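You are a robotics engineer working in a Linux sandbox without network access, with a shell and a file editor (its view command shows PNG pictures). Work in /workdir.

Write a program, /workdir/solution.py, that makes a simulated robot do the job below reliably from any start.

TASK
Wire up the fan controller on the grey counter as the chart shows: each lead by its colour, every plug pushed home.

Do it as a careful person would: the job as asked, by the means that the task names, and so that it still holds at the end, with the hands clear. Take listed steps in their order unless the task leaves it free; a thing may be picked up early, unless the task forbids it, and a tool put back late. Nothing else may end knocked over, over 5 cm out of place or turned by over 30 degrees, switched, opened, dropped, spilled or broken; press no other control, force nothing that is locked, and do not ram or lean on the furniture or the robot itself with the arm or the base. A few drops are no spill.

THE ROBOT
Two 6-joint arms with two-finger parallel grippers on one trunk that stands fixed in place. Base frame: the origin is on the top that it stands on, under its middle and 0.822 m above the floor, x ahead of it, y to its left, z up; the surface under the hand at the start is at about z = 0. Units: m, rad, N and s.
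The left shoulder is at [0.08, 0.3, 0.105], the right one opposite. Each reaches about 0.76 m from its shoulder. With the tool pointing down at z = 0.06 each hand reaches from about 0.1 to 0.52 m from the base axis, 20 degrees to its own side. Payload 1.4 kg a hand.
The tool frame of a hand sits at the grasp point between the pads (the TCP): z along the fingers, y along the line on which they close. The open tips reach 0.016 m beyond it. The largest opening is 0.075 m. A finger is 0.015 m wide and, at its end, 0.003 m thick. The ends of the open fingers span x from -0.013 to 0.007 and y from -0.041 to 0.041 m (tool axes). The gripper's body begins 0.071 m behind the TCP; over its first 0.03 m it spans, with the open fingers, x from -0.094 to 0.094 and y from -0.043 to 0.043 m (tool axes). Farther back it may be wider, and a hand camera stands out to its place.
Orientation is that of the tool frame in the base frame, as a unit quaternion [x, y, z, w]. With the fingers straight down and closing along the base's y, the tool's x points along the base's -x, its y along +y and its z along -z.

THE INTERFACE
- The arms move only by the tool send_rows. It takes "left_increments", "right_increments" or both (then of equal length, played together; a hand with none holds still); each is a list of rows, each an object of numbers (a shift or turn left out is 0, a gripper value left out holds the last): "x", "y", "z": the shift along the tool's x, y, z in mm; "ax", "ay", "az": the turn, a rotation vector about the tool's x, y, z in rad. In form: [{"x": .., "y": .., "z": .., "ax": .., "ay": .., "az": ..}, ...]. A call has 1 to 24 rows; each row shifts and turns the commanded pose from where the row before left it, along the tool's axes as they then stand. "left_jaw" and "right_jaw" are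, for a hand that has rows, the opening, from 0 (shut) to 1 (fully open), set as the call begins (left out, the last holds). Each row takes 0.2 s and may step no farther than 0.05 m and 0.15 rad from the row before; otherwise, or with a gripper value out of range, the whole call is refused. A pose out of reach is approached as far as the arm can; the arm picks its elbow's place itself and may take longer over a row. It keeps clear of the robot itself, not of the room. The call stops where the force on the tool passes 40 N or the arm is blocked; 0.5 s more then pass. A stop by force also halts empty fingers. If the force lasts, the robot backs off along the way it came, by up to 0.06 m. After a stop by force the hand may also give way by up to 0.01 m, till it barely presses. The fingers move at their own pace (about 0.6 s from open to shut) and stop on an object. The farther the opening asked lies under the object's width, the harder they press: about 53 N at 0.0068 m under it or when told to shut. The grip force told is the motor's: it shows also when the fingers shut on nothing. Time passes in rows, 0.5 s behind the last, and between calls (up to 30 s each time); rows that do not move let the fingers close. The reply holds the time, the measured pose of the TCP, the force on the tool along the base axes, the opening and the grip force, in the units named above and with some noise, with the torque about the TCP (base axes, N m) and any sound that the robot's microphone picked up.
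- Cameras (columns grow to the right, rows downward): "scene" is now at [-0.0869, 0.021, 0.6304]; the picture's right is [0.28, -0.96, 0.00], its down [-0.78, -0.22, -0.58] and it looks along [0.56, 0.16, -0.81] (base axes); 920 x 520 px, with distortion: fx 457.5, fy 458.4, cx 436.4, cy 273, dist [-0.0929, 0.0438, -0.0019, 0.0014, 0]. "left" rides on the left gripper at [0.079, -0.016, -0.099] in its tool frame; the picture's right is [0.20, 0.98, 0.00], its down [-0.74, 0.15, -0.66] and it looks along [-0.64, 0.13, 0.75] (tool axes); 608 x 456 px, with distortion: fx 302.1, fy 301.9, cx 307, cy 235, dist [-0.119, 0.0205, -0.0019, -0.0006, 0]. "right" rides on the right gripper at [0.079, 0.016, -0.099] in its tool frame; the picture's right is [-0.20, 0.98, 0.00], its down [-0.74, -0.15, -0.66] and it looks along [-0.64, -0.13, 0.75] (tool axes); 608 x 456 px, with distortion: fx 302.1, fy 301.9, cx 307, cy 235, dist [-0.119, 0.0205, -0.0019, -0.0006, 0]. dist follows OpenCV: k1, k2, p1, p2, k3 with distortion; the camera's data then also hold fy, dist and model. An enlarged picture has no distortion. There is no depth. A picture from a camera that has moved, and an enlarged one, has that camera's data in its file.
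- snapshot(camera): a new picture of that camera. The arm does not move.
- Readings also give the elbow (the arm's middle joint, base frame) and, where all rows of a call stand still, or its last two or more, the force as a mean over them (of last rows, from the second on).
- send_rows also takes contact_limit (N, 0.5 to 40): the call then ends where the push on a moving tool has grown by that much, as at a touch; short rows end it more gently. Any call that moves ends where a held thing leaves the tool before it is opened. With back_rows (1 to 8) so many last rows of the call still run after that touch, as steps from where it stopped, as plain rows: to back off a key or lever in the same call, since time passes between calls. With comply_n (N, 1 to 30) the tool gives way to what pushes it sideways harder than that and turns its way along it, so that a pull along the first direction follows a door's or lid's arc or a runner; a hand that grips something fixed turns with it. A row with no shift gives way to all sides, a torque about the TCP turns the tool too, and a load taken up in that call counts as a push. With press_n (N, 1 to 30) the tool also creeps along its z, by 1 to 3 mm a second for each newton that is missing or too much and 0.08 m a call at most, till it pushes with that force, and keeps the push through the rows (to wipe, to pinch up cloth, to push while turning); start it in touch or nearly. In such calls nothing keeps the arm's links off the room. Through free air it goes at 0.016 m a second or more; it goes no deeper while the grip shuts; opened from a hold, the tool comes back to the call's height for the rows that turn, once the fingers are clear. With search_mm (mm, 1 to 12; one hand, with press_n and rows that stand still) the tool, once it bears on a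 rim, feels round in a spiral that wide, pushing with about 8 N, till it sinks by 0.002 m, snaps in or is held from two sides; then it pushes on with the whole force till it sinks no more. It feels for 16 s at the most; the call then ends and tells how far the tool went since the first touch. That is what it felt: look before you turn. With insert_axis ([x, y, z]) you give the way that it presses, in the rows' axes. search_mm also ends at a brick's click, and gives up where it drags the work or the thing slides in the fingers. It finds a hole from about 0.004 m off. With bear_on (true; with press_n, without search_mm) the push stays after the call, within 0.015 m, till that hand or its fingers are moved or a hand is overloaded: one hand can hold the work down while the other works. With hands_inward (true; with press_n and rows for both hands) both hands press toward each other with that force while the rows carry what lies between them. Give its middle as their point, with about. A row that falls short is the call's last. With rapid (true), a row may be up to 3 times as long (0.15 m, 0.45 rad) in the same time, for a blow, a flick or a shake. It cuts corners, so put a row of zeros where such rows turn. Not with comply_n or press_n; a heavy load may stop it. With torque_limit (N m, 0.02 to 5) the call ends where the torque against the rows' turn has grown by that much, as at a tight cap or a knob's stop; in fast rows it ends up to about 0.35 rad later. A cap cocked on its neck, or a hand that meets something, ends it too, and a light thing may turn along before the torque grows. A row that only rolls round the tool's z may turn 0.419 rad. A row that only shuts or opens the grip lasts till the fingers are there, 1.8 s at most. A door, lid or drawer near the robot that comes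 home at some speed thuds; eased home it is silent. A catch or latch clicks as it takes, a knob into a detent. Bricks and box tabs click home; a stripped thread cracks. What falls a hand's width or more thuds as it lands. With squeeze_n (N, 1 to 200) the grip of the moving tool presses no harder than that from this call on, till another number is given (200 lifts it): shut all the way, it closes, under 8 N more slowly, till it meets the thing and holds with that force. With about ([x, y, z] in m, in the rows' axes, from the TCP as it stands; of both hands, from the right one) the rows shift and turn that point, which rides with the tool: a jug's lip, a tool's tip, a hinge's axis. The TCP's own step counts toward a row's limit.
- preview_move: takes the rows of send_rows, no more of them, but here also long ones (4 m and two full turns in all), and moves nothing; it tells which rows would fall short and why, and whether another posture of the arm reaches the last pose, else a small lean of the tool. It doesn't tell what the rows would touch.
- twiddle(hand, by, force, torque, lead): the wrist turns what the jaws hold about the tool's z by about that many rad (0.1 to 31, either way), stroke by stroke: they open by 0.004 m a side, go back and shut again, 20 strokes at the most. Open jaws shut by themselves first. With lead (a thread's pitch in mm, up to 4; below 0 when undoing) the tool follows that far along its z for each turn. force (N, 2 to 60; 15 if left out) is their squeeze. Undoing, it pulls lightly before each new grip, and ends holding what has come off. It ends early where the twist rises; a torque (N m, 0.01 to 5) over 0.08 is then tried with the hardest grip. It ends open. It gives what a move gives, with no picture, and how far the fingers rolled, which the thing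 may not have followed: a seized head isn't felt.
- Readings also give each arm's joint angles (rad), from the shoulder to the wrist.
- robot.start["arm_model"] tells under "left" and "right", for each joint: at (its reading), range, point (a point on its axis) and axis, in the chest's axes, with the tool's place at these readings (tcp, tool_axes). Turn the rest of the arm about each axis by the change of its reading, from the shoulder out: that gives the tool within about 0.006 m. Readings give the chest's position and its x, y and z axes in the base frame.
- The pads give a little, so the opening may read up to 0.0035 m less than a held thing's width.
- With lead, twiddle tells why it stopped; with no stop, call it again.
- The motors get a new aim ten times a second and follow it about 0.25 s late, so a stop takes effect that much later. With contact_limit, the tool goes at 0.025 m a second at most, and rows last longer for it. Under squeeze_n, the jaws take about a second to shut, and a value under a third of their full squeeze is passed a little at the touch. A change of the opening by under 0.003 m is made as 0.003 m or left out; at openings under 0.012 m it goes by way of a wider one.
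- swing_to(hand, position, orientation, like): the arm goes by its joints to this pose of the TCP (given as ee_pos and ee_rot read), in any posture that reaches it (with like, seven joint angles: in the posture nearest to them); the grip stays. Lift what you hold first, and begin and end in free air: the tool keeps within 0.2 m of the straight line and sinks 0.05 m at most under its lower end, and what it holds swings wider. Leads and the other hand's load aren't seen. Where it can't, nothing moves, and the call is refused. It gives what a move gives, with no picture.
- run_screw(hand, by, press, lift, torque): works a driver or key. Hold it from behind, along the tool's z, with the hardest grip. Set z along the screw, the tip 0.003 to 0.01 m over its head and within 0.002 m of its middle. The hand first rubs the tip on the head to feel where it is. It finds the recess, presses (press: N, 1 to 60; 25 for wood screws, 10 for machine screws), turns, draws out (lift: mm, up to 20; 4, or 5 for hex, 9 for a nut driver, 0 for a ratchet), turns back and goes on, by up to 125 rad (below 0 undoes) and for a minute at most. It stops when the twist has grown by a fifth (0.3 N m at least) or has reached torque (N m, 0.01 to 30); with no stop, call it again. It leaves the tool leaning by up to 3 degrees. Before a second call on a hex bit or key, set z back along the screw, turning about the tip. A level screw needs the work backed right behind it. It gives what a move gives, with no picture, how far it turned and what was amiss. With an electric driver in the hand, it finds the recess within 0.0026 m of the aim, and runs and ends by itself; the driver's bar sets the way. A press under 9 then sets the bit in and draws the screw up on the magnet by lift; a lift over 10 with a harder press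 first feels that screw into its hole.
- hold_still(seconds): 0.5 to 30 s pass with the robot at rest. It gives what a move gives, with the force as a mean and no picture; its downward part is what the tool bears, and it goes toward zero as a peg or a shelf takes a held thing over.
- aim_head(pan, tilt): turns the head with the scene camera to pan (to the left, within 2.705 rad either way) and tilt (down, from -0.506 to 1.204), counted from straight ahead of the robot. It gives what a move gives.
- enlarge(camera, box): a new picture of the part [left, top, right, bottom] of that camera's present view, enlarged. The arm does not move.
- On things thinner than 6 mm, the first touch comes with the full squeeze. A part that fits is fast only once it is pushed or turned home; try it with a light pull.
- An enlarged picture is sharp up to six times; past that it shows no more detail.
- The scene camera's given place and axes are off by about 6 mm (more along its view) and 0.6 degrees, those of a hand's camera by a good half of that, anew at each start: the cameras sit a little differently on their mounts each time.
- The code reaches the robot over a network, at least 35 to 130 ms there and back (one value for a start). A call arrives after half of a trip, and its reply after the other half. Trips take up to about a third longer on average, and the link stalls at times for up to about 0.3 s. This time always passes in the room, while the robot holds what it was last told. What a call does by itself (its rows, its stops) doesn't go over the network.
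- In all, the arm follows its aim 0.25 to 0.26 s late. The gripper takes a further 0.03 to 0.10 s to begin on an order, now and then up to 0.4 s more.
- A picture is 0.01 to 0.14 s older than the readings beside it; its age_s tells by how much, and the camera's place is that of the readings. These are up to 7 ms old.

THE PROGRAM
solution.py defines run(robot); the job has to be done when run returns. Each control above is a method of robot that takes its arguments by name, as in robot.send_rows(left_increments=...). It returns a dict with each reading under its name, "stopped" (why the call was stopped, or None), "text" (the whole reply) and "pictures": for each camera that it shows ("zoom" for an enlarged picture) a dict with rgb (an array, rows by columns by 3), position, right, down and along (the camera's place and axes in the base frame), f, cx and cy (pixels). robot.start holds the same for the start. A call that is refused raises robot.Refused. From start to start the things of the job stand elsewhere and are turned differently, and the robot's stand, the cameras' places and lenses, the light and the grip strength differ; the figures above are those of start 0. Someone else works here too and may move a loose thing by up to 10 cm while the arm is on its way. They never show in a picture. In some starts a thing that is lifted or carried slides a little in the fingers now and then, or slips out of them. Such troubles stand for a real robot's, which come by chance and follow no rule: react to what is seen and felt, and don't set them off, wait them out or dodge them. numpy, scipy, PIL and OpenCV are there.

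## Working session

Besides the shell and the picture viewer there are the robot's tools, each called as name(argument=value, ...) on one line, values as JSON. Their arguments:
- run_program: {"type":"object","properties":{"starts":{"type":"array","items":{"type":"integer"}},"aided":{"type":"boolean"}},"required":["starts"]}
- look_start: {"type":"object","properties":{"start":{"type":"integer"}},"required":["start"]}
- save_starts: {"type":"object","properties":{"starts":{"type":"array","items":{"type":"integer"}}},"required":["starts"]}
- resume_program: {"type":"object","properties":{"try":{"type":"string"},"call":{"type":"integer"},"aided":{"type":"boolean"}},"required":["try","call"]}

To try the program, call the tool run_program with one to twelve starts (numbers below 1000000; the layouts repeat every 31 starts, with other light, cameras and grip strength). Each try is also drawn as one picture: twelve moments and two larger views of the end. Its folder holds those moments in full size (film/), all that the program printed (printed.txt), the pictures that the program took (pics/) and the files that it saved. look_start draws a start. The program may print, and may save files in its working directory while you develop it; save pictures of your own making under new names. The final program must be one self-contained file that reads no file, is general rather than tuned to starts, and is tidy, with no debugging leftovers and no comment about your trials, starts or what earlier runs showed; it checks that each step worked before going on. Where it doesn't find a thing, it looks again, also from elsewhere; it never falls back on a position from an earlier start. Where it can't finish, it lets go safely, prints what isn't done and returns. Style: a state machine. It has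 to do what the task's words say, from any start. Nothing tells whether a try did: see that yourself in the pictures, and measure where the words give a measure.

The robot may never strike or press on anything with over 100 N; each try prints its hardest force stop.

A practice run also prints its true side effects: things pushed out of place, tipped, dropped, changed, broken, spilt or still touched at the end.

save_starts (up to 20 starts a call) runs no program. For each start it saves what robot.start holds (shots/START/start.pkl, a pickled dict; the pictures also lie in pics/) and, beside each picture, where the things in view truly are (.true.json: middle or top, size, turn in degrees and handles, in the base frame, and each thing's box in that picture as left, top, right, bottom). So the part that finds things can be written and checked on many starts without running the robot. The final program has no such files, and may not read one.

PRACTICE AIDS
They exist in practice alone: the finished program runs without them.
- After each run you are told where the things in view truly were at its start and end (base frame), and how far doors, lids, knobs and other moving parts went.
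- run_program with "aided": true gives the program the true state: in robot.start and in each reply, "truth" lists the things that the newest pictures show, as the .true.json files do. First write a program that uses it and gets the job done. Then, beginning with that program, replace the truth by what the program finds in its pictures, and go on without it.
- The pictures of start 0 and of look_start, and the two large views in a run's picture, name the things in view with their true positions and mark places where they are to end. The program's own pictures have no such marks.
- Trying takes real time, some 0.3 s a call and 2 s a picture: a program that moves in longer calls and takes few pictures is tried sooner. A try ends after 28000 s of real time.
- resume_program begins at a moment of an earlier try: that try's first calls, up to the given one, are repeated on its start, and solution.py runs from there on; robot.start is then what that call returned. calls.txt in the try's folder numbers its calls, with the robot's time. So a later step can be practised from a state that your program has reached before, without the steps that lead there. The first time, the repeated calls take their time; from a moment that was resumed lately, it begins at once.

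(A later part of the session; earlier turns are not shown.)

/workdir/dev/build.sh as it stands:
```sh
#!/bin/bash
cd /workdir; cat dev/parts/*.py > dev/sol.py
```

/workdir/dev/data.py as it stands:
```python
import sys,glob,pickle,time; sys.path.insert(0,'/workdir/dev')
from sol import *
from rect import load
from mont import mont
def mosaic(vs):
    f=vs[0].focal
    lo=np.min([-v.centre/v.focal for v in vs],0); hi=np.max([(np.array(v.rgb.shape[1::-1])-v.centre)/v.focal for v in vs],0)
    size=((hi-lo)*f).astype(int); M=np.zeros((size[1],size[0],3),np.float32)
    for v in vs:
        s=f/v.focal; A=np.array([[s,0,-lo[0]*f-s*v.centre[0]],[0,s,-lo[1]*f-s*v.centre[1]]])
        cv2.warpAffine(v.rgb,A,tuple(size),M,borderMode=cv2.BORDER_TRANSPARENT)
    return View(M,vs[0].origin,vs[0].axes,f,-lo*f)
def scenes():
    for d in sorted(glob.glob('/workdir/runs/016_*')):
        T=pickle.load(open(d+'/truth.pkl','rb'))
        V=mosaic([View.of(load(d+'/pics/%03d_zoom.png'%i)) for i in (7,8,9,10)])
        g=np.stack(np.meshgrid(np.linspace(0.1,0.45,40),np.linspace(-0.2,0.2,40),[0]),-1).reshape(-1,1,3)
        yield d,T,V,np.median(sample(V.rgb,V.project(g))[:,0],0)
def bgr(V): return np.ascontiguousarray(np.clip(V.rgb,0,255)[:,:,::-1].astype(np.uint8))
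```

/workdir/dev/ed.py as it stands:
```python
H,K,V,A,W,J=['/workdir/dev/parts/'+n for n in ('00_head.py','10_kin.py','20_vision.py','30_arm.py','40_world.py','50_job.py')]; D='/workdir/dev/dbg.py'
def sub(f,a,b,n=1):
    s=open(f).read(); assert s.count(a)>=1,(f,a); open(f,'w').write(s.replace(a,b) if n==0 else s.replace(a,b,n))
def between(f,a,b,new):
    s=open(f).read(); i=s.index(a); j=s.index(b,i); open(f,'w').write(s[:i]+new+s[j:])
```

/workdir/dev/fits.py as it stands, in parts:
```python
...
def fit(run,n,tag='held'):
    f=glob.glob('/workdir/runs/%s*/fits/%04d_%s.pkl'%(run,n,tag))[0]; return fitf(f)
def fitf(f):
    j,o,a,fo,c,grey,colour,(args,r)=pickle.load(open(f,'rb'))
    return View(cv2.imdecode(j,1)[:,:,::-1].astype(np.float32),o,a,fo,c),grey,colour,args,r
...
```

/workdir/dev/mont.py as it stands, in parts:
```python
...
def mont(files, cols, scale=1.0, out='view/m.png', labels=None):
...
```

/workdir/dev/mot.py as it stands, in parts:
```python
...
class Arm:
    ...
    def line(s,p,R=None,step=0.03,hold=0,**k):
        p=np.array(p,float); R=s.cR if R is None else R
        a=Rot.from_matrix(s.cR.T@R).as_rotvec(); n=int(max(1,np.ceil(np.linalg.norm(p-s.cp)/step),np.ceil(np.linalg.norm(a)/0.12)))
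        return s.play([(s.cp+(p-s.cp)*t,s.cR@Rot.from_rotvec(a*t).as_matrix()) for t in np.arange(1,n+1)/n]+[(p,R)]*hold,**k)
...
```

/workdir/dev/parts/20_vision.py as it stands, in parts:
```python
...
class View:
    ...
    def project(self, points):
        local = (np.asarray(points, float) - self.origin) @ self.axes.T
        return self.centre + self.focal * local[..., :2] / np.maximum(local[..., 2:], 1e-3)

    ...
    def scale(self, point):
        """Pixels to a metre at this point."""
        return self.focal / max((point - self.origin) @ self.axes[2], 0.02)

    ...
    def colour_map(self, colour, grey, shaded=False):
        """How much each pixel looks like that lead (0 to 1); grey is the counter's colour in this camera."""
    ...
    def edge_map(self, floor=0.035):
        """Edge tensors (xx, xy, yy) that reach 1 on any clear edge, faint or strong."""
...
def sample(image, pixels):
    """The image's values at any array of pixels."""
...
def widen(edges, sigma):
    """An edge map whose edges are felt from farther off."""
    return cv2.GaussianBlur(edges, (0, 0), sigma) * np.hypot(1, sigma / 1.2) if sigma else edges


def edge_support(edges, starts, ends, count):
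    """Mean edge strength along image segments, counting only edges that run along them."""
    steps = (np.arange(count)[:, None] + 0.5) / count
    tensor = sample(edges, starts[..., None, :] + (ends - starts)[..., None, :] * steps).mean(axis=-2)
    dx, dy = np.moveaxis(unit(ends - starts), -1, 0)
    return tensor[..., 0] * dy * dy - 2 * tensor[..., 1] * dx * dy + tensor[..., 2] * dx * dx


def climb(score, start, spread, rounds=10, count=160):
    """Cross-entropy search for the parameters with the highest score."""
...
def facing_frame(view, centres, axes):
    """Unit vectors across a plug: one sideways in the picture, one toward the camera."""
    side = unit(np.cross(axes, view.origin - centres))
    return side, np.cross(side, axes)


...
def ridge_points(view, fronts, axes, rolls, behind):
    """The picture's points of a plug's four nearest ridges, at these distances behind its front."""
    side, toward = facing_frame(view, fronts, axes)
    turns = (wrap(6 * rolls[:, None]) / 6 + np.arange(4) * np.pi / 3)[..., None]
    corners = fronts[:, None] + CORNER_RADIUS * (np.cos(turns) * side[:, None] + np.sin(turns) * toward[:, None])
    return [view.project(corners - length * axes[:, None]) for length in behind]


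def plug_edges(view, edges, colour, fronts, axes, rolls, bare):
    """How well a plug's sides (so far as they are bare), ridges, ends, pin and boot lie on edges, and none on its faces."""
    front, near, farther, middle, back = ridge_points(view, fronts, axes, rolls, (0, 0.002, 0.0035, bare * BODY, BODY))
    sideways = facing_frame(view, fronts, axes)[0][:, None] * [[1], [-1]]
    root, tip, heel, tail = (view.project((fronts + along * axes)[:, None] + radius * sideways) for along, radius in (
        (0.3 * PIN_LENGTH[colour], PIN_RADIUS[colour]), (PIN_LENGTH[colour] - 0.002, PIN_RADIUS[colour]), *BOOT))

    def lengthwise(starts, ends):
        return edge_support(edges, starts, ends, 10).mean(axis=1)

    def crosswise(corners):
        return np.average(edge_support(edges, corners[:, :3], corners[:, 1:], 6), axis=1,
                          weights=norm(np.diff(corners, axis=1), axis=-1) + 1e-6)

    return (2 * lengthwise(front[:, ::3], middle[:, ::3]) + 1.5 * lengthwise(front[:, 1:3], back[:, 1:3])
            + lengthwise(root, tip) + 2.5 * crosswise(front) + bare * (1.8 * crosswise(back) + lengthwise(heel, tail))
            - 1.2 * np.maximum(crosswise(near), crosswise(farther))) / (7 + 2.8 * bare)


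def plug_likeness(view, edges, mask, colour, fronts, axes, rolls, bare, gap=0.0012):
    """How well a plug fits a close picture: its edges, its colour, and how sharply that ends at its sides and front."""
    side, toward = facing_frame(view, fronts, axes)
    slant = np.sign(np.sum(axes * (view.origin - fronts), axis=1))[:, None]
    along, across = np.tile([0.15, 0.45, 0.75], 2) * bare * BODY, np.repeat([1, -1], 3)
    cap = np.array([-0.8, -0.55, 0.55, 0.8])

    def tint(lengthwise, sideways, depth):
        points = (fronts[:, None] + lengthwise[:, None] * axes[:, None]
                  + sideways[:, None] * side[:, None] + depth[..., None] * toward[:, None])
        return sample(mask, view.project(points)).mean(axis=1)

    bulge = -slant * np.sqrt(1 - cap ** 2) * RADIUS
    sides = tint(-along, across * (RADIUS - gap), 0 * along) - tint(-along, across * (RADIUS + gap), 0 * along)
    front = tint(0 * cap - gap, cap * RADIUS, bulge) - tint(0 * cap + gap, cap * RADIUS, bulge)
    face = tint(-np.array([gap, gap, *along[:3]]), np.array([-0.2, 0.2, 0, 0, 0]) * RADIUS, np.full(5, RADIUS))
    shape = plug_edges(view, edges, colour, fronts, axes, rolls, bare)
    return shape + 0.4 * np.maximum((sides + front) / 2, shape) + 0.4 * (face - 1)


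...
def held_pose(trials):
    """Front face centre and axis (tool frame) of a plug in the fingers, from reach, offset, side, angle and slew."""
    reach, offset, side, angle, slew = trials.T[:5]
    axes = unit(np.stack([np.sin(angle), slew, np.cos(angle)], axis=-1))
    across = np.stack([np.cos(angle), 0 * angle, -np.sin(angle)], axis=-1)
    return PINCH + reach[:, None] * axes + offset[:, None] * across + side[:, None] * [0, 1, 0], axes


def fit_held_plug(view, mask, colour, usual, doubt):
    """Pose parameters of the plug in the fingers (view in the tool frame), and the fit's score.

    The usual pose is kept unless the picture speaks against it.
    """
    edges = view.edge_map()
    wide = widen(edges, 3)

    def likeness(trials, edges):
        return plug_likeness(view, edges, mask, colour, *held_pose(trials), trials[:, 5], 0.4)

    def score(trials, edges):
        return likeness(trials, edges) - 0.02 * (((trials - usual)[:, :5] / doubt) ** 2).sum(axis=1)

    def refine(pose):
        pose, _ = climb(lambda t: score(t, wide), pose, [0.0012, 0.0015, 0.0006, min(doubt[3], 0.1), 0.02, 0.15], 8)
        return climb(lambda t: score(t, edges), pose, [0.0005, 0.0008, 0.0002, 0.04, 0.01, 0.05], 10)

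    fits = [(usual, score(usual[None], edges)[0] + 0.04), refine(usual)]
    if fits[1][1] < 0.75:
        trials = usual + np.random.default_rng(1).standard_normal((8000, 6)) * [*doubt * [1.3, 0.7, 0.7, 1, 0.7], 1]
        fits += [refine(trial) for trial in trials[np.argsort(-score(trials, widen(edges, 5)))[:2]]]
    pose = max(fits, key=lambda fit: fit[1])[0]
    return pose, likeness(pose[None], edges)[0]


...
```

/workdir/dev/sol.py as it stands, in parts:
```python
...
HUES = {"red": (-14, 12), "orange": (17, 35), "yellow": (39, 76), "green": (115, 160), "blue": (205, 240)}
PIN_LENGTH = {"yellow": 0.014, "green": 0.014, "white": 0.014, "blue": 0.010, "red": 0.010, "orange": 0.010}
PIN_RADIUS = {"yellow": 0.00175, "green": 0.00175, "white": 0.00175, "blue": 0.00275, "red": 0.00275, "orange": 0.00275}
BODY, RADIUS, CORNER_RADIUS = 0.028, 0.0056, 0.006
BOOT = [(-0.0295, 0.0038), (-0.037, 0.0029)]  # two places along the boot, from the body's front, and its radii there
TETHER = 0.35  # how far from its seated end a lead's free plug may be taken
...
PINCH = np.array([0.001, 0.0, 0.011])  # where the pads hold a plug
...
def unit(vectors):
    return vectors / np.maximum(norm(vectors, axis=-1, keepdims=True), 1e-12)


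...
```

View /workdir/view/m0.png

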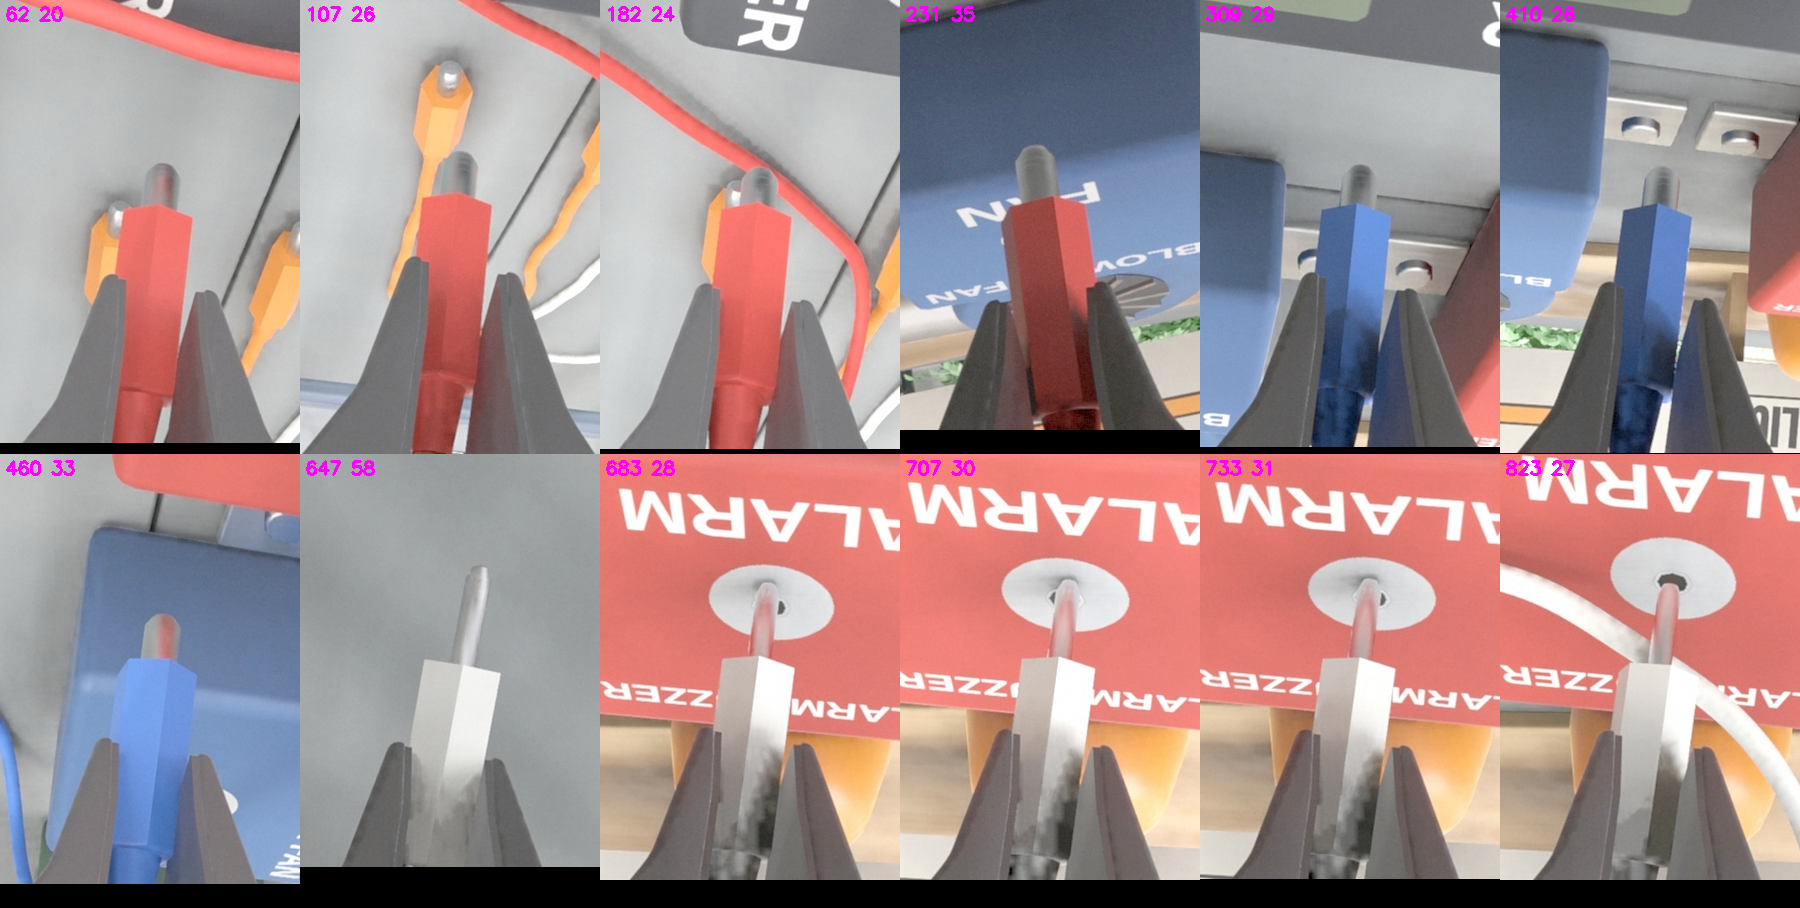

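```bash
cd /workdir && sed -n 116,128p dev/parts/20_vision.py; grep -n "def facing_frame" -A8 dev/parts/20_vision.py; cat > /tmp/p2.py <<'E'
import sys; sys.path.insert(0,'/workdir/dev')
from fits import *; from mont import mont
ims=[];lab=[]
for run,n in [('039',51),('039',182),('039',460),('039',647),('039',231),('039',707)]:
    V,grey,col,args,r=fit(run,n); p=r[0]; fr,ax=held_pose(p[None])
    for pt in (fr[0]+ax[0]*PIN_LENGTH[col]*0.7, fr[0]-ax[0]*(BODY+0.003)):
        u=V.project(pt).astype(int); im=(255*(bgr(V)/255.)**0.6).astype(np.uint8)
        im=cv2.getRectSubPix(im,(100,100),(float(u[0]),float(u[1]))); ims.append(cv2.resize(im,(300,300),interpolation=cv2.INTER_CUBIC)); lab.append(n)
mont(ims[::2]+ims[1::2],6,1,'/workdir/view/m0.png',lab[::2]*2)
E
python /tmp/p2.py
```

```text
        best, top = trials[order[0]], scores[order[0]]
        offsets = (trials[order] - mean) / spread
        shape = 0.25 * shape + 0.75 * offsets.T @ offsets / len(order) + 1e-10 * np.eye(len(mean))
        mean = trials[order].mean(axis=0)
    return best, top


# --------------------------------------------------------------------------- plugs in pictures

def facing_frame(view, centres, axes):
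    """Unit vectors across a plug: one sideways in the picture, one toward the camera."""
    side = unit(np.cross(axes, view.origin - centres))
    return side, np.cross(side, axes)
125:def facing_frame(view, centres, axes):
126-    """Unit vectors across a plug: one sideways in the picture, one toward the camera."""
127-    side = unit(np.cross(axes, view.origin - centres))
128-    return side, np.cross(side, axes)
129-
130-
131-def outline_score(view, mask, centres, axes, gap):
132-    """How well plug bodies (axes point to the pin) fill a colour map, with gap metres of play."""
133-    side, toward = facing_frame(view, centres, axes)
```

View /workdir/view/m0.png

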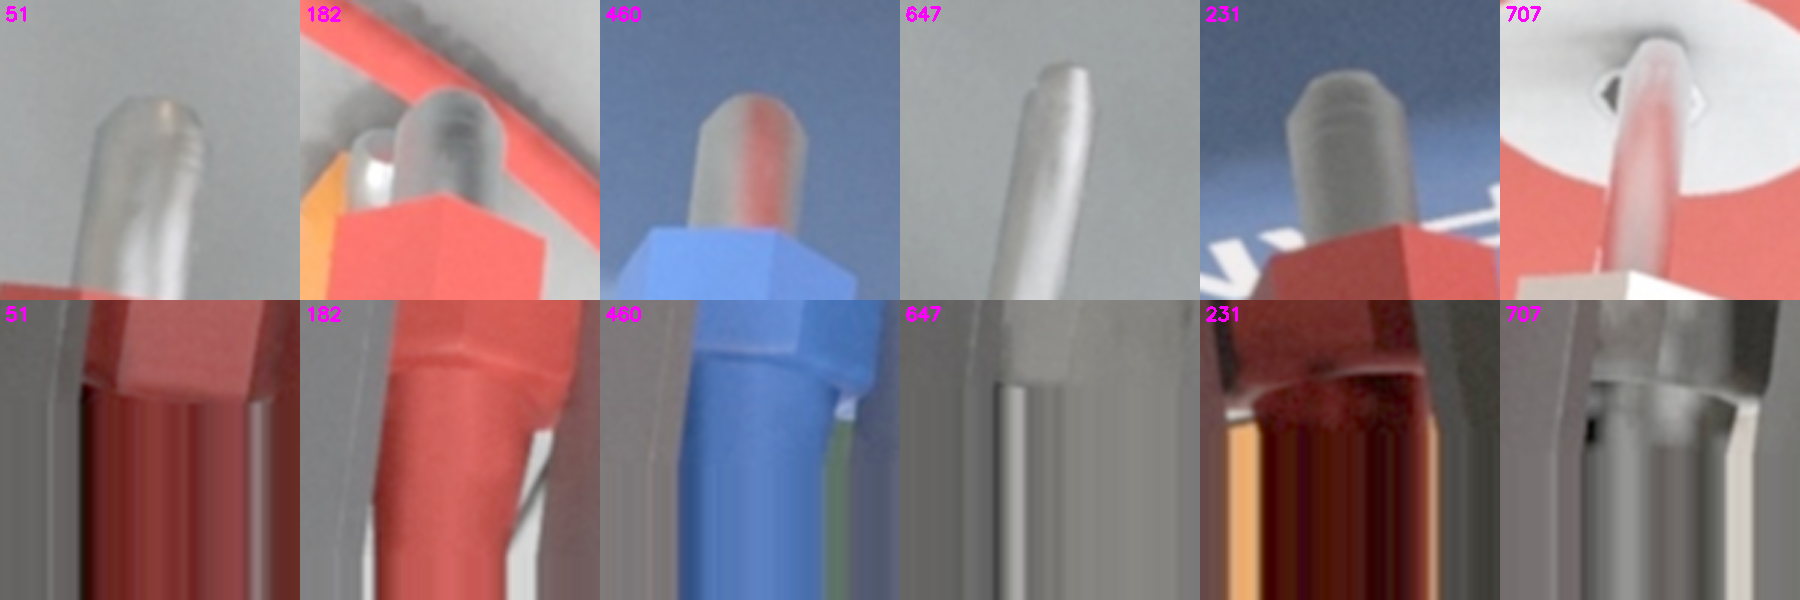

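```bash
cd /workdir && cat > /tmp/p3.py <<'E'
import sys; sys.path.insert(0,'/workdir/dev')
from fits import *; from mont import mont
def terms(V,edges,col,fronts,axes,rolls):
    back,=ridge_points(V,fronts,axes,rolls,(BODY,))
    b=np.average(edge_support(edges,back[:,:3],back[:,1:],6),axis=1,weights=norm(np.diff(back,axis=1),axis=-1)+1e-6)
    side,toward=facing_frame(V,fronts,axes); t=np.radians([40,73,107,140])[:,None]
    tip=V.project((fronts+PIN_LENGTH[col]*axes)[:,None]+0.58*PIN_RADIUS[col]*(np.cos(t)*side[:,None]+np.sin(t)*toward[:,None]))
    return b,edge_support(edges,tip[:,:3],tip[:,1:],2).mean(axis=1)
rows=[];lab=[]
fs=sorted(glob.glob('/workdir/runs/039*/fits/*_held.pkl'))
sel=[f for f in fs if int(f.split('/')[-1][:4]) in (62,65,69,77,107,110,112,118,133,182,185,189,231,234,238,265,309,312,314,326,344,362,377,410,413,417,429,460,463,471,487)]+[f for f in fs if int(f.split('/')[-1][:4])>650][::5]
d=np.radians(np.arange(-15,15.1,0.25))
for f in sel:
    V,grey,col,args,r=fitf(f); p=r[0]; fr,ax=held_pose(p[None]); e=V.edge_map()
    side,tow=facing_frame(V,fr,ax); anchor=fr+RADIUS*tow
    axes=np.cos(d)[:,None]*ax+np.sin(d)[:,None]*tow; tows=-np.sin(d)[:,None]*ax+np.cos(d)[:,None]*tow
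    fronts=anchor-RADIUS*tows
    b,t=terms(V,e,col,fronts,axes,np.full(len(d),p[5]))
    ang=np.degrees(np.arctan2(axes[:,0],axes[:,2])); xs=np.arange(10,48,0.05)
    row=np.zeros((18,len(xs),3)); row[:9,:,1]=np.interp(xs,ang,b,0,0); row[9:17,:,2]=np.interp(xs,ang,t,0,0); row[:,:,0]=np.exp(-((xs-np.degrees(p[3]))/0.1)**2)
    row=np.hstack([np.zeros((18,200,3)),row]); row=(np.clip(row,0,1)*255).astype(np.uint8); cv2.putText(row,'%s %s %.1f sl %.1f'%(f.split('/')[-1][:4],col[:3],np.degrees(p[3]),np.degrees(p[4])),(0,14),0,0.5,(255,255,255),1); rows.append(row)
top=np.zeros_like(rows[0])
for a in range(10,48,5): cv2.putText(top,'|%d'%a,(198+(a-10)*20,14),0,0.5,(255,255,255),1)
cv2.imwrite('/workdir/view/m0.png',np.vstack([top]+rows))
E
python /tmp/p3.py
```

```text
(no output)
```

View /workdir/view/m0.png

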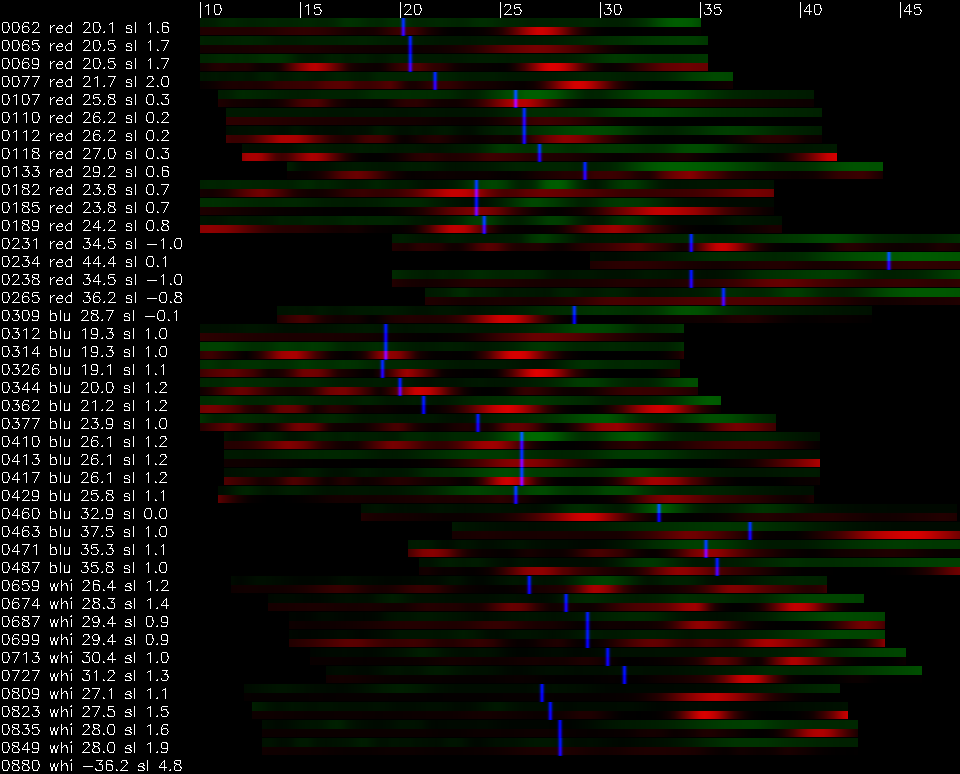

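```bash
cd /workdir && cat > /tmp/p4.py <<'E'
import sys; sys.path.insert(0,'/workdir/dev')
from fits import *; from mont import mont
ims=[];lab=[]
fs=sorted(glob.glob('/workdir/runs/039*/fits/*_loose.pkl'))
def ln(im,a,b,c=(255,0,255)): cv2.line(im,tuple((a*16).astype(int)),tuple((b*16).astype(int)),c,1,cv2.LINE_AA,4)
for f in fs:
    V,grey,col,args,r=fitf(f); c,ax,s=r
    al=np.degrees(np.arccos(ax@unit(c-V.origin))); sc=V.scale(c)
    if s>0.95 and sc>4500: print(f[-14:],col,round(s,2),round(al),round(sc))
    else: continue
    if len(ims)>=6 and col!='white': continue
    # rectify: rows along axis
    side,tow=facing_frame(V,c[None],ax[None]); a=np.arange(-32,34,0.05)/1000; b=np.arange(-8,8,0.05)/1000
    P=c+a[None,:,None]*ax+b[:,None,None]*side[0]
    im=sample(V.rgb,V.project(P))[:,:,::-1]; im=(255*(np.clip(im,0,255)/255.)**0.6).astype(np.uint8).copy()
    for k in range(-30,34,2): cv2.line(im,(int((k+32)*20),0),(int((k+32)*20),20 if k%10 else 40),(255,255,255),1)
    ims.append(im[40:-20] if 0 else im); lab.append('%s %d'%(f[-14:-10],al))
mont(ims[:5]+ims[6:7],1,0.8,'/workdir/view/m0.png',lab[:5]+lab[6:7])
E
python /tmp/p4.py
```

```text
0025_loose.pkl red 1.13 59 4971
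0028_loose.pkl red 1.12 54 6297
0045_loose.pkl red 1.08 92 4881
0048_loose.pkl red 1.06 93 6128
0165_loose.pkl red 1.04 98 4757
0168_loose.pkl red 1.04 99 6202
0215_loose.pkl red 1.01 110 5323
0218_loose.pkl red 0.99 111 6716
0294_loose.pkl blue 1.05 92 4827
0297_loose.pkl blue 1.06 93 6150
0393_loose.pkl blue 0.97 104 4932
0442_loose.pkl blue 1.02 99 4877
0445_loose.pkl blue 1.0 100 6188
0762_loose.pkl white 0.96 130 6062
```

View /workdir/view/m0.png

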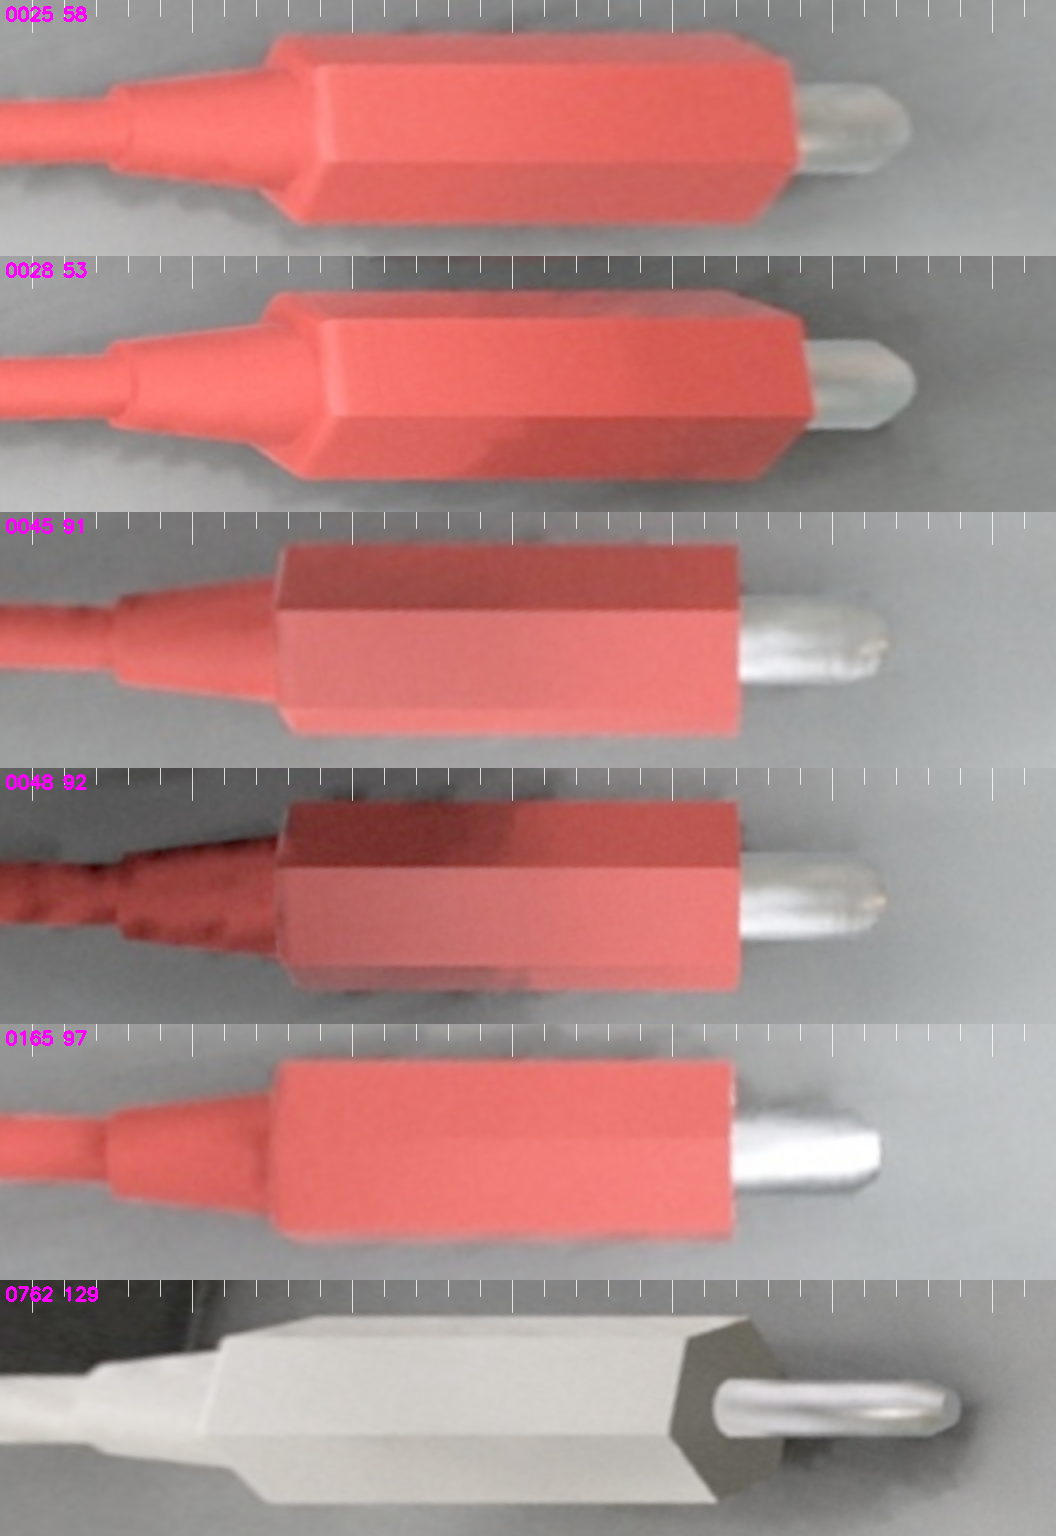

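```bash
cd /workdir && python - <<'E'
import sys; sys.path.insert(0,'dev')
from ed import *
sub(H,'"blue": 0.010, "red": 0.010, "orange": 0.010}','"blue": 0.0095, "red": 0.0095, "orange": 0.0095}')
sub(H,'BOOT = [(-0.0295, 0.0038)','BOOT = [(-0.029, 0.0039)')
between(V,'def plug_edges(','def plug_likeness(','''def line_support(edges, corners, count):
    """Mean edge strength along lines through corners."""
    return np.average(edge_support(edges, corners[:, :-1], corners[:, 1:], count), axis=1,
                      weights=norm(np.diff(corners, axis=1), axis=-1) + 1e-6)


def plug_edges(view, edges, colour, fronts, axes, rolls, bare):
    """How well a plug's sides (so far as they are bare), ridges, ends, pin and boot lie on edges, and none on its faces."""
    front, near, farther, middle, back = ridge_points(view, fronts, axes, rolls, (0, 0.002, 0.0035, bare * BODY, BODY))
    sideways = facing_frame(view, fronts, axes)[0][:, None] * [[1], [-1]]
    root, tip, heel, tail = (view.project((fronts + along * axes)[:, None] + radius * sideways) for along, radius in (
        (0.3 * PIN_LENGTH[colour], PIN_RADIUS[colour]), (PIN_LENGTH[colour] - 0.002, PIN_RADIUS[colour]), *BOOT))

    def lengthwise(starts, ends):
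        return edge_support(edges, starts, ends, 10).mean(axis=1)

    def crosswise(corners):
        return line_support(edges, corners, 6)

    return (2 * lengthwise(front[:, ::3], middle[:, ::3]) + 1.5 * lengthwise(front[:, 1:3], back[:, 1:3])
            + lengthwise(root, tip) + 2.5 * crosswise(front) + bare * (1.8 * crosswise(back) + lengthwise(heel, tail))
            - 1.2 * np.maximum(crosswise(near), crosswise(farther))) / (7 + 2.8 * bare)


def plug_ends(view, edges, colour, fronts, axes, rolls):
    """How well the pin's tapered tip, the body's rear edge and the boot's root lie on edges; they tell the foreshortening."""
    side, toward = (vectors[:, None] for vectors in facing_frame(view, fronts, axes))
    slant = np.sum(axes * unit(fronts - view.origin), axis=1)[:, None]

    def circle(along, radius, turns):
        offsets = along[..., None] * axes[:, None] + radius[..., None] * (
            np.cos(turns)[..., None] * side + np.sin(turns)[..., None] * toward)
        return view.project(fronts[:, None] + offsets)

    outward, length, radius = np.radians(np.linspace(15, 165, 7)), PIN_LENGTH[colour], PIN_RADIUS[colour]
    sideways, forward = np.cos(outward), np.sin(outward)
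    on_end = TAPER * np.sqrt(1 - slant ** 2) * forward > (1 - TIP_SHARE) * radius * np.hypot(sideways, forward * slant)
    tip = circle(length - TAPER * ~on_end, radius * np.where(on_end, TIP_SHARE, 1), np.arctan2(forward * slant, sideways))
    root = circle(*np.array(BOOT[0]), np.radians([45, 75, 105, 135]))
    back, = ridge_points(view, fronts, axes, rolls, [BODY])
    return 0.4 * line_support(edges, tip, 3) + 0.45 * line_support(edges, back, 8) + 0.15 * line_support(edges, root, 4)


''')
sub(H,'BODY, RADIUS, CORNER_RADIUS','TAPER, TIP_SHARE = 0.0019, 0.55  # the length of a pin\'s tapered end, and what is left of its radius there\nBODY, RADIUS, CORNER_RADIUS')
between(V,'def fit_held_plug(','# ------','''def foreshortened(view, pose, turns):
    """Poses of a held plug that are turned toward or away from the camera, with its front edge the same in the picture."""
    front, axis = held_pose(pose[None])
    toward = facing_frame(view, front, axis)[1]
    cos, sin = np.cos(turns)[:, None], np.sin(turns)[:, None]
    axes = cos * axis + sin * toward
    x, y, z = (front + RADIUS * (toward - cos * toward + sin * axis) - PINCH).T
    angle, flat = np.arctan2(axes[:, 0], axes[:, 2]), norm(axes[:, ::2], axis=1)
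    reach = (x * np.sin(angle) + z * np.cos(angle)) / flat
    return np.column_stack([reach, x * np.cos(angle) - z * np.sin(angle), y - reach * axes[:, 1], angle,
                            axes[:, 1] / flat, np.full(len(turns), pose[5])])


def fit_held_plug(view, mask, colour, usual, doubt):
    """Pose parameters of the plug in the fingers (view in the tool frame), and the fit's score."""
    edges = view.edge_map()
    wide = widen(edges, 3)

    def likeness(trials, edges):
        return plug_likeness(view, edges, mask, colour, *held_pose(trials), trials[:, 5], 0.4)

    def score(trials, edges):
        return (likeness(trials, edges) + 0.4 * plug_ends(view, edges, colour, *held_pose(trials), trials[:, 5])
                - 0.02 * (((trials - usual)[:, :5] / doubt) ** 2).sum(axis=1))

    def polish(pose):
        return climb(lambda t: score(t, edges), pose, [0.0003, 0.0005, 0.0002, 0.02, 0.008, 0.04], 10)

    def refine(pose):
        return polish(climb(lambda t: score(t, wide), pose, [0.0012, 0.0015, 0.0006, min(doubt[3], 0.1), 0.02, 0.15], 8)[0])

    fits = [refine(usual)]
    if fits[0][1] < 0.85:
        trials = usual + np.random.default_rng(1).standard_normal((8000, 6)) * [*doubt * [1.3, 0.7, 0.7, 1, 0.7], 1]
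        fits += [refine(trial) for trial in trials[np.argsort(-score(trials, widen(edges, 5)))[:2]]]
    trials = foreshortened(view, max(fits, key=lambda fit: fit[1])[0], np.radians(np.arange(-20, 20, 0.5)))
    scores = score(trials, edges)
    peaks = np.flatnonzero((scores >= np.roll(scores, 1)) & (scores >= np.roll(scores, -1)))
    fits += [polish(trials[peak]) for peak in peaks[np.argsort(-scores[peaks])[:3]]]
    pose = max(fits, key=lambda fit: fit[1])[0]
    return pose, likeness(pose[None], edges)[0]


''')
E
sh dev/build.sh; cat > /tmp/p5.py <<'E'
import sys,time; sys.path.insert(0,'/workdir/dev')
from fits import *; from mont import mont
run=sys.argv[1]; a,b=int(sys.argv[2]),int(sys.argv[3]); st=int(sys.argv[4]) if len(sys.argv)>4 else 1
for f in [f for f in sorted(glob.glob('/workdir/runs/%s*/fits/*_held.pkl'%run)) if a<=int(f.split('/')[-1][:4])<=b][::st]:
    V,grey,col,args,r=fitf(f); p=r[0]; t=time.time()
    q,s=fit_held_plug(V,V.colour_map(col,grey,True),col,p,np.array([.005,.005,.0012,.25,.04]))
    e=plug_ends(V,V.edge_map(),col,*held_pose(q[None]),q[5:])[0]; back=V.project(held_pose(q[None]-[BODY,0,0,0,0,0])[0][0])[1]
    print(f.split('/')[-1][:4],col[:3],'%.1f |'%np.degrees(p[3]),'%.1f %.1f %.1f'%tuple(q[:3]*1000),'ang %.1f sl %.1f'%tuple(np.degrees(q[3:5])),'s %.2f e %.2f'%(s,e),'y%d'%back,'w' if V.focal<900 else '')
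E
python /tmp/p5.py 039 0 500 | paste - - | column -t
```

```text
bash: column: command not found
```

```bash
cd /workdir && time python /tmp/p5.py 039 0 500 | paste - -
```

```text
0051 red 56.7 | 20.3 -5.5 0.5 ang 56.3 sl -0.6 s 1.02 e 0.35 y443 	0062 red 20.1 | 21.6 -8.0 -0.4 ang 31.1 sl 0.3 s 1.04 e 0.46 y410 
0065 red 20.5 | 21.5 -7.1 -0.5 ang 30.4 sl 0.8 s 0.93 e 0.29 y337 w	0067 red 20.5 | 21.5 -7.7 -0.3 ang 31.6 sl 0.4 s 1.01 e 0.33 y421 
0069 red 20.5 | 21.3 -7.4 -0.3 ang 32.0 sl 0.4 s 1.01 e 0.37 y421 	0071 red 21.7 | 21.6 -8.1 -0.3 ang 32.3 sl 0.5 s 1.01 e 0.33 y420 
0073 red 21.7 | 21.5 -7.9 -0.3 ang 32.3 sl 0.6 s 1.02 e 0.40 y421 	0075 red 21.7 | 21.2 -7.4 -0.4 ang 32.4 sl 0.6 s 1.02 e 0.44 y421 
0077 red 21.7 | 21.6 -8.2 -0.3 ang 32.5 sl 0.7 s 1.02 e 0.37 y420 	0092 red 80.4 | 15.6 -6.1 -0.2 ang 88.4 sl -0.9 s 0.97 e 0.23 y402 
0094 red 80.4 | 14.1 -8.4 0.2 ang 87.3 sl -0.8 s 0.96 e 0.36 y414 	0107 red 25.8 | 22.4 -10.4 0.0 ang 29.8 sl -0.6 s 1.02 e 0.41 y384 
0110 red 26.2 | 20.9 -8.5 -0.3 ang 31.7 sl -0.5 s 0.93 e 0.30 y339 w	0112 red 26.2 | 21.3 -8.8 -0.2 ang 31.0 sl -0.5 s 0.95 e 0.24 y422 
0118 red 27.0 | 20.1 -7.9 -0.4 ang 32.7 sl -0.5 s 0.98 e 0.18 y426 	0127 red 27.9 | 20.0 -7.0 -0.5 ang 32.9 sl -0.1 s 0.97 e 0.18 y425 
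0129 red 29.2 | 20.6 -8.7 -0.3 ang 34.4 sl -0.1 s 0.96 e 0.25 y426 	0131 red 29.2 | 20.8 -8.7 -0.3 ang 33.5 sl -0.0 s 0.98 e 0.27 y426 
0133 red 29.2 | 20.9 -9.6 -0.2 ang 34.9 sl -0.3 s 0.99 e 0.22 y426 	0146 red 89.7 | 13.4 -8.1 0.2 ang 89.6 sl -0.6 s 1.00 e 0.35 y404 
0148 red 89.7 | 12.6 -9.3 0.5 ang 89.3 sl -0.7 s 0.97 e 0.43 y411 	0171 red 63.8 | 20.9 -4.2 0.2 ang 62.4 sl 0.2 s 1.08 e 0.28 y439 
0182 red 23.8 | 24.1 -6.3 0.1 ang 26.1 sl 0.4 s 1.04 e 0.42 y397 	0185 red 23.8 | 23.1 -5.2 -0.1 ang 27.1 sl 0.6 s 1.02 e 0.30 y337 w
0187 red 24.2 | 22.4 -4.1 -0.1 ang 26.5 sl 0.1 s 1.00 e 0.28 y420 	0189 red 24.2 | 22.6 -4.4 -0.1 ang 26.4 sl 0.4 s 0.99 e 0.31 y419 
0196 red 23.9 | 22.4 -4.1 -0.1 ang 25.7 sl 0.5 s 0.96 e 0.22 y420 	0202 red 23.9 | 23.8 -2.9 -0.3 ang 18.4 sl 1.5 s 0.97 e 0.21 y407 
0221 red 76.4 | 18.4 -3.5 -0.0 ang 74.9 sl -0.2 s 0.92 e 0.11 y468 	0231 red 34.5 | 21.5 -8.1 -0.0 ang 41.2 sl -0.1 s 1.02 e 0.43 y437 
0234 red 44.4 | 20.9 -9.4 -0.1 ang 46.8 sl 0.5 s 0.85 e 0.31 y357 w	0236 red 34.5 | 21.4 -7.5 0.1 ang 40.6 sl -0.2 s 0.88 e 0.27 y451 
0238 red 34.5 | 20.8 -7.6 0.0 ang 43.5 sl 0.2 s 0.85 e 0.34 y453 	0247 red 34.5 | 20.8 -7.0 0.2 ang 41.7 sl -0.0 s 0.77 e 0.30 y455 
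0255 red 34.5 | 21.1 -6.4 0.2 ang 38.9 sl -0.3 s 0.79 e 0.22 y453 	0257 red 36.2 | 21.6 -7.3 0.1 ang 38.2 sl -0.5 s 0.88 e 0.20 y451 
0259 red 36.2 | 20.8 -7.1 0.1 ang 42.2 sl 0.2 s 0.86 e 0.32 y454 	0261 red 36.2 | 21.1 -6.4 0.2 ang 39.1 sl -0.4 s 0.83 e 0.31 y453 
0263 red 36.2 | 20.6 -6.5 0.2 ang 41.4 sl -0.0 s 0.88 e 0.31 y455 	0265 red 36.2 | 20.5 -6.0 0.3 ang 40.8 sl -0.1 s 0.83 e 0.33 y455 
0275 red 35.8 | 21.5 -6.6 0.3 ang 36.4 sl -0.7 s 0.75 e 0.21 y452 	0282 red 35.8 | 20.9 -7.5 0.0 ang 34.2 sl -0.3 s 0.56 e 0.23 y456 
0300 blu 56.6 | 19.2 -3.6 0.1 ang 55.6 sl -0.2 s 1.05 e 0.30 y452 	0309 blu 28.7 | 22.4 -8.2 -0.2 ang 28.4 sl -0.0 s 0.98 e 0.30 y401 
0312 blu 19.3 | 21.7 -6.8 -0.4 ang 28.4 sl -0.0 s 0.96 e 0.27 y335 w	0314 blu 19.3 | 21.3 -6.8 -0.4 ang 29.5 sl -0.2 s 1.00 e 0.32 y418 
0318 blu 19.1 | 21.8 -7.5 -0.3 ang 29.8 sl -0.0 s 0.97 e 0.27 y416 	0320 blu 19.1 | 23.5 -4.0 -0.7 ang 16.4 sl 1.5 s 0.93 e 0.36 y399 
0322 blu 19.1 | 20.5 -5.8 -0.5 ang 30.8 sl -0.1 s 1.02 e 0.39 y421 	0324 blu 19.1 | 21.6 -7.4 -0.3 ang 30.2 sl -0.1 s 1.02 e 0.33 y417 
0326 blu 19.1 | 21.9 -7.8 -0.3 ang 30.0 sl 0.0 s 1.01 e 0.31 y416 	0330 blu 19.1 | 23.3 -4.1 -0.7 ang 17.0 sl 1.5 s 0.94 e 0.30 y401 
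0332 blu 19.6 | 22.9 -4.0 -0.7 ang 18.1 sl 1.5 s 0.94 e 0.26 y402 	0334 blu 19.6 | 20.5 -5.8 -0.6 ang 31.2 sl 0.0 s 1.03 e 0.35 y424 
0336 blu 19.6 | 20.5 -5.8 -0.6 ang 31.2 sl 0.1 s 1.02 e 0.35 y424 	0338 blu 19.6 | 21.6 -7.5 -0.3 ang 30.6 sl 0.1 s 1.01 e 0.32 y420 
0344 blu 20.0 | 20.3 -5.6 -0.6 ang 29.6 sl 0.4 s 0.99 e 0.28 y425 	0346 blu 20.0 | 22.8 -4.6 -0.6 ang 19.1 sl 1.1 s 0.94 e 0.20 y405 
0348 blu 20.0 | 22.5 -8.2 -0.2 ang 28.0 sl 0.3 s 0.98 e 0.26 y414 	0350 blu 20.0 | 20.5 -5.8 -0.6 ang 29.7 sl 0.1 s 0.99 e 0.39 y421 
0352 blu 20.0 | 20.3 -5.3 -0.6 ang 29.4 sl 0.2 s 0.98 e 0.36 y421 	0356 blu 20.0 | 22.0 -6.1 -0.5 ang 24.7 sl 0.6 s 0.98 e 0.33 y413 
0358 blu 20.0 | 20.4 -5.7 -0.6 ang 30.1 sl 0.2 s 0.97 e 0.35 y421 	0360 blu 21.2 | 20.5 -5.9 -0.6 ang 30.2 sl 0.2 s 1.00 e 0.27 y421 
0362 blu 21.2 | 20.6 -6.0 -0.5 ang 30.1 sl 0.1 s 0.98 e 0.35 y421 	0367 blu 22.5 | 20.6 -6.3 -0.5 ang 31.0 sl 0.3 s 1.00 e 0.28 y421 
0369 blu 22.5 | 21.3 -6.6 -0.4 ang 29.2 sl 0.4 s 0.99 e 0.31 y421 	0371 blu 22.5 | 21.5 -7.0 -0.3 ang 29.4 sl 0.3 s 1.00 e 0.31 y420 
0375 blu 22.5 | 21.7 -5.3 -0.6 ang 24.6 sl 0.9 s 0.97 e 0.30 y417 	0377 blu 23.9 | 21.8 -7.3 -0.3 ang 29.5 sl 0.3 s 1.01 e 0.27 y419 
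0399 blu 72.7 | 19.4 -7.9 0.9 ang 66.4 sl -1.7 s 0.93 e 0.41 y436 	0410 blu 26.1 | 24.2 -8.4 -0.2 ang 28.4 sl 0.8 s 1.04 e 0.36 y394 
0413 blu 26.1 | 25.0 -8.9 -0.1 ang 27.8 sl 0.9 s 0.95 e 0.29 y335 w	0415 blu 26.1 | 23.7 -7.3 -0.3 ang 28.0 sl 1.1 s 1.02 e 0.31 y418 
0417 blu 26.1 | 23.6 -7.1 -0.4 ang 27.9 sl 1.0 s 1.02 e 0.28 y418 	0424 blu 25.8 | 23.5 -9.4 -0.0 ang 31.6 sl 0.3 s 0.95 e 0.25 y422 
0429 blu 25.8 | 24.4 -7.3 -0.3 ang 24.9 sl 1.0 s 0.97 e 0.18 y413 	0448 blu 62.7 | 20.0 -6.4 0.4 ang 65.0 sl 0.0 s 1.01 e 0.28 y439 
0460 blu 32.9 | 21.7 -5.3 -0.0 ang 34.0 sl 0.0 s 0.94 e 0.46 y425 	0463 blu 37.5 | 22.6 -7.6 0.3 ang 38.3 sl 1.0 s 0.67 e 0.31 y342 w
0465 blu 35.3 | 21.2 -6.1 0.2 ang 41.7 sl 0.6 s 0.78 e 0.24 y436 	0467 blu 35.3 | 21.7 -5.2 0.0 ang 36.8 sl 1.1 s 0.79 e 0.29 y437 
0469 blu 35.3 | 22.1 -6.8 0.2 ang 38.7 sl 1.1 s 0.75 e 0.32 y436 	0471 blu 35.3 | 21.7 -5.2 0.1 ang 37.1 sl 1.0 s 0.76 e 0.23 y437 
0481 blu 35.8 | 21.9 -5.1 0.0 ang 34.3 sl 1.1 s 0.76 e 0.25 y437 	0487 blu 35.8 | 22.6 -7.2 0.2 ang 36.5 sl 0.7 s 0.77 e 0.21 y432 
real	0m22.618s
user	0m22.069s
sys	0m0.819s
```

```bash
cd /workdir && cat > /tmp/p6.py <<'E'
import sys,time; sys.path.insert(0,'/workdir/dev')
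from fits import *; from mont import mont
import sol
ims=[]
for n in [int(a) for a in sys.argv[2:]]:
    V,grey,col,args,r=fit(sys.argv[1],n); p=r[0]
    q,s=fit_held_plug(V,V.colour_map(col,grey,True),col,p,np.array([.005,.005,.0012,.25,.04]))
    got=[]; old=sol.line_support
    def spy(e,c,k): got.append(c[0]); v=old(e,c,k); print('%.2f'%v[0],end=' '); return v
    sol.line_support=spy; plug_ends(V,V.edge_map(),col,*held_pose(q[None]),q[5:]); sol.line_support=old; print()
    A,B=[c[0] for c in ridge_points(V,*held_pose(q[None]),q[5:],(0,BODY))]
    e=V.edge_map(); u=V.project(held_pose(q[None]-[0.01,0,0,0,0,0])[0][0]).astype(int); x,y=u[0]-60,max(u[1]-170,0); Z=3
    for src in ((255*(bgr(V)/255.)**0.6).astype(np.uint8),np.repeat((255*np.clip(e[...,0]+e[...,2],0,1)).astype(np.uint8)[...,None],3,2)):
        im=cv2.resize(src[y:y+310,x:x+120],None,fx=Z,fy=Z,interpolation=cv2.INTER_CUBIC)
        for c in [*got,A,*[np.linspace(a,b,6) for a,b in zip(A,B)]]:
            for pt in c: cv2.circle(im,tuple((((pt-[x,y]+.5)*Z-.5)*16).astype(int)),28,(0,255,0),-1,cv2.LINE_AA,4)
        ims.append(im)
mont(ims,6,0.85,'/workdir/view/m0.png')
E
python /tmp/p6.py 039 322 326 182
```

```text
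0.64 0.28 0.07 
0.55 0.17 0.08 
0.66 0.32 0.07 
```

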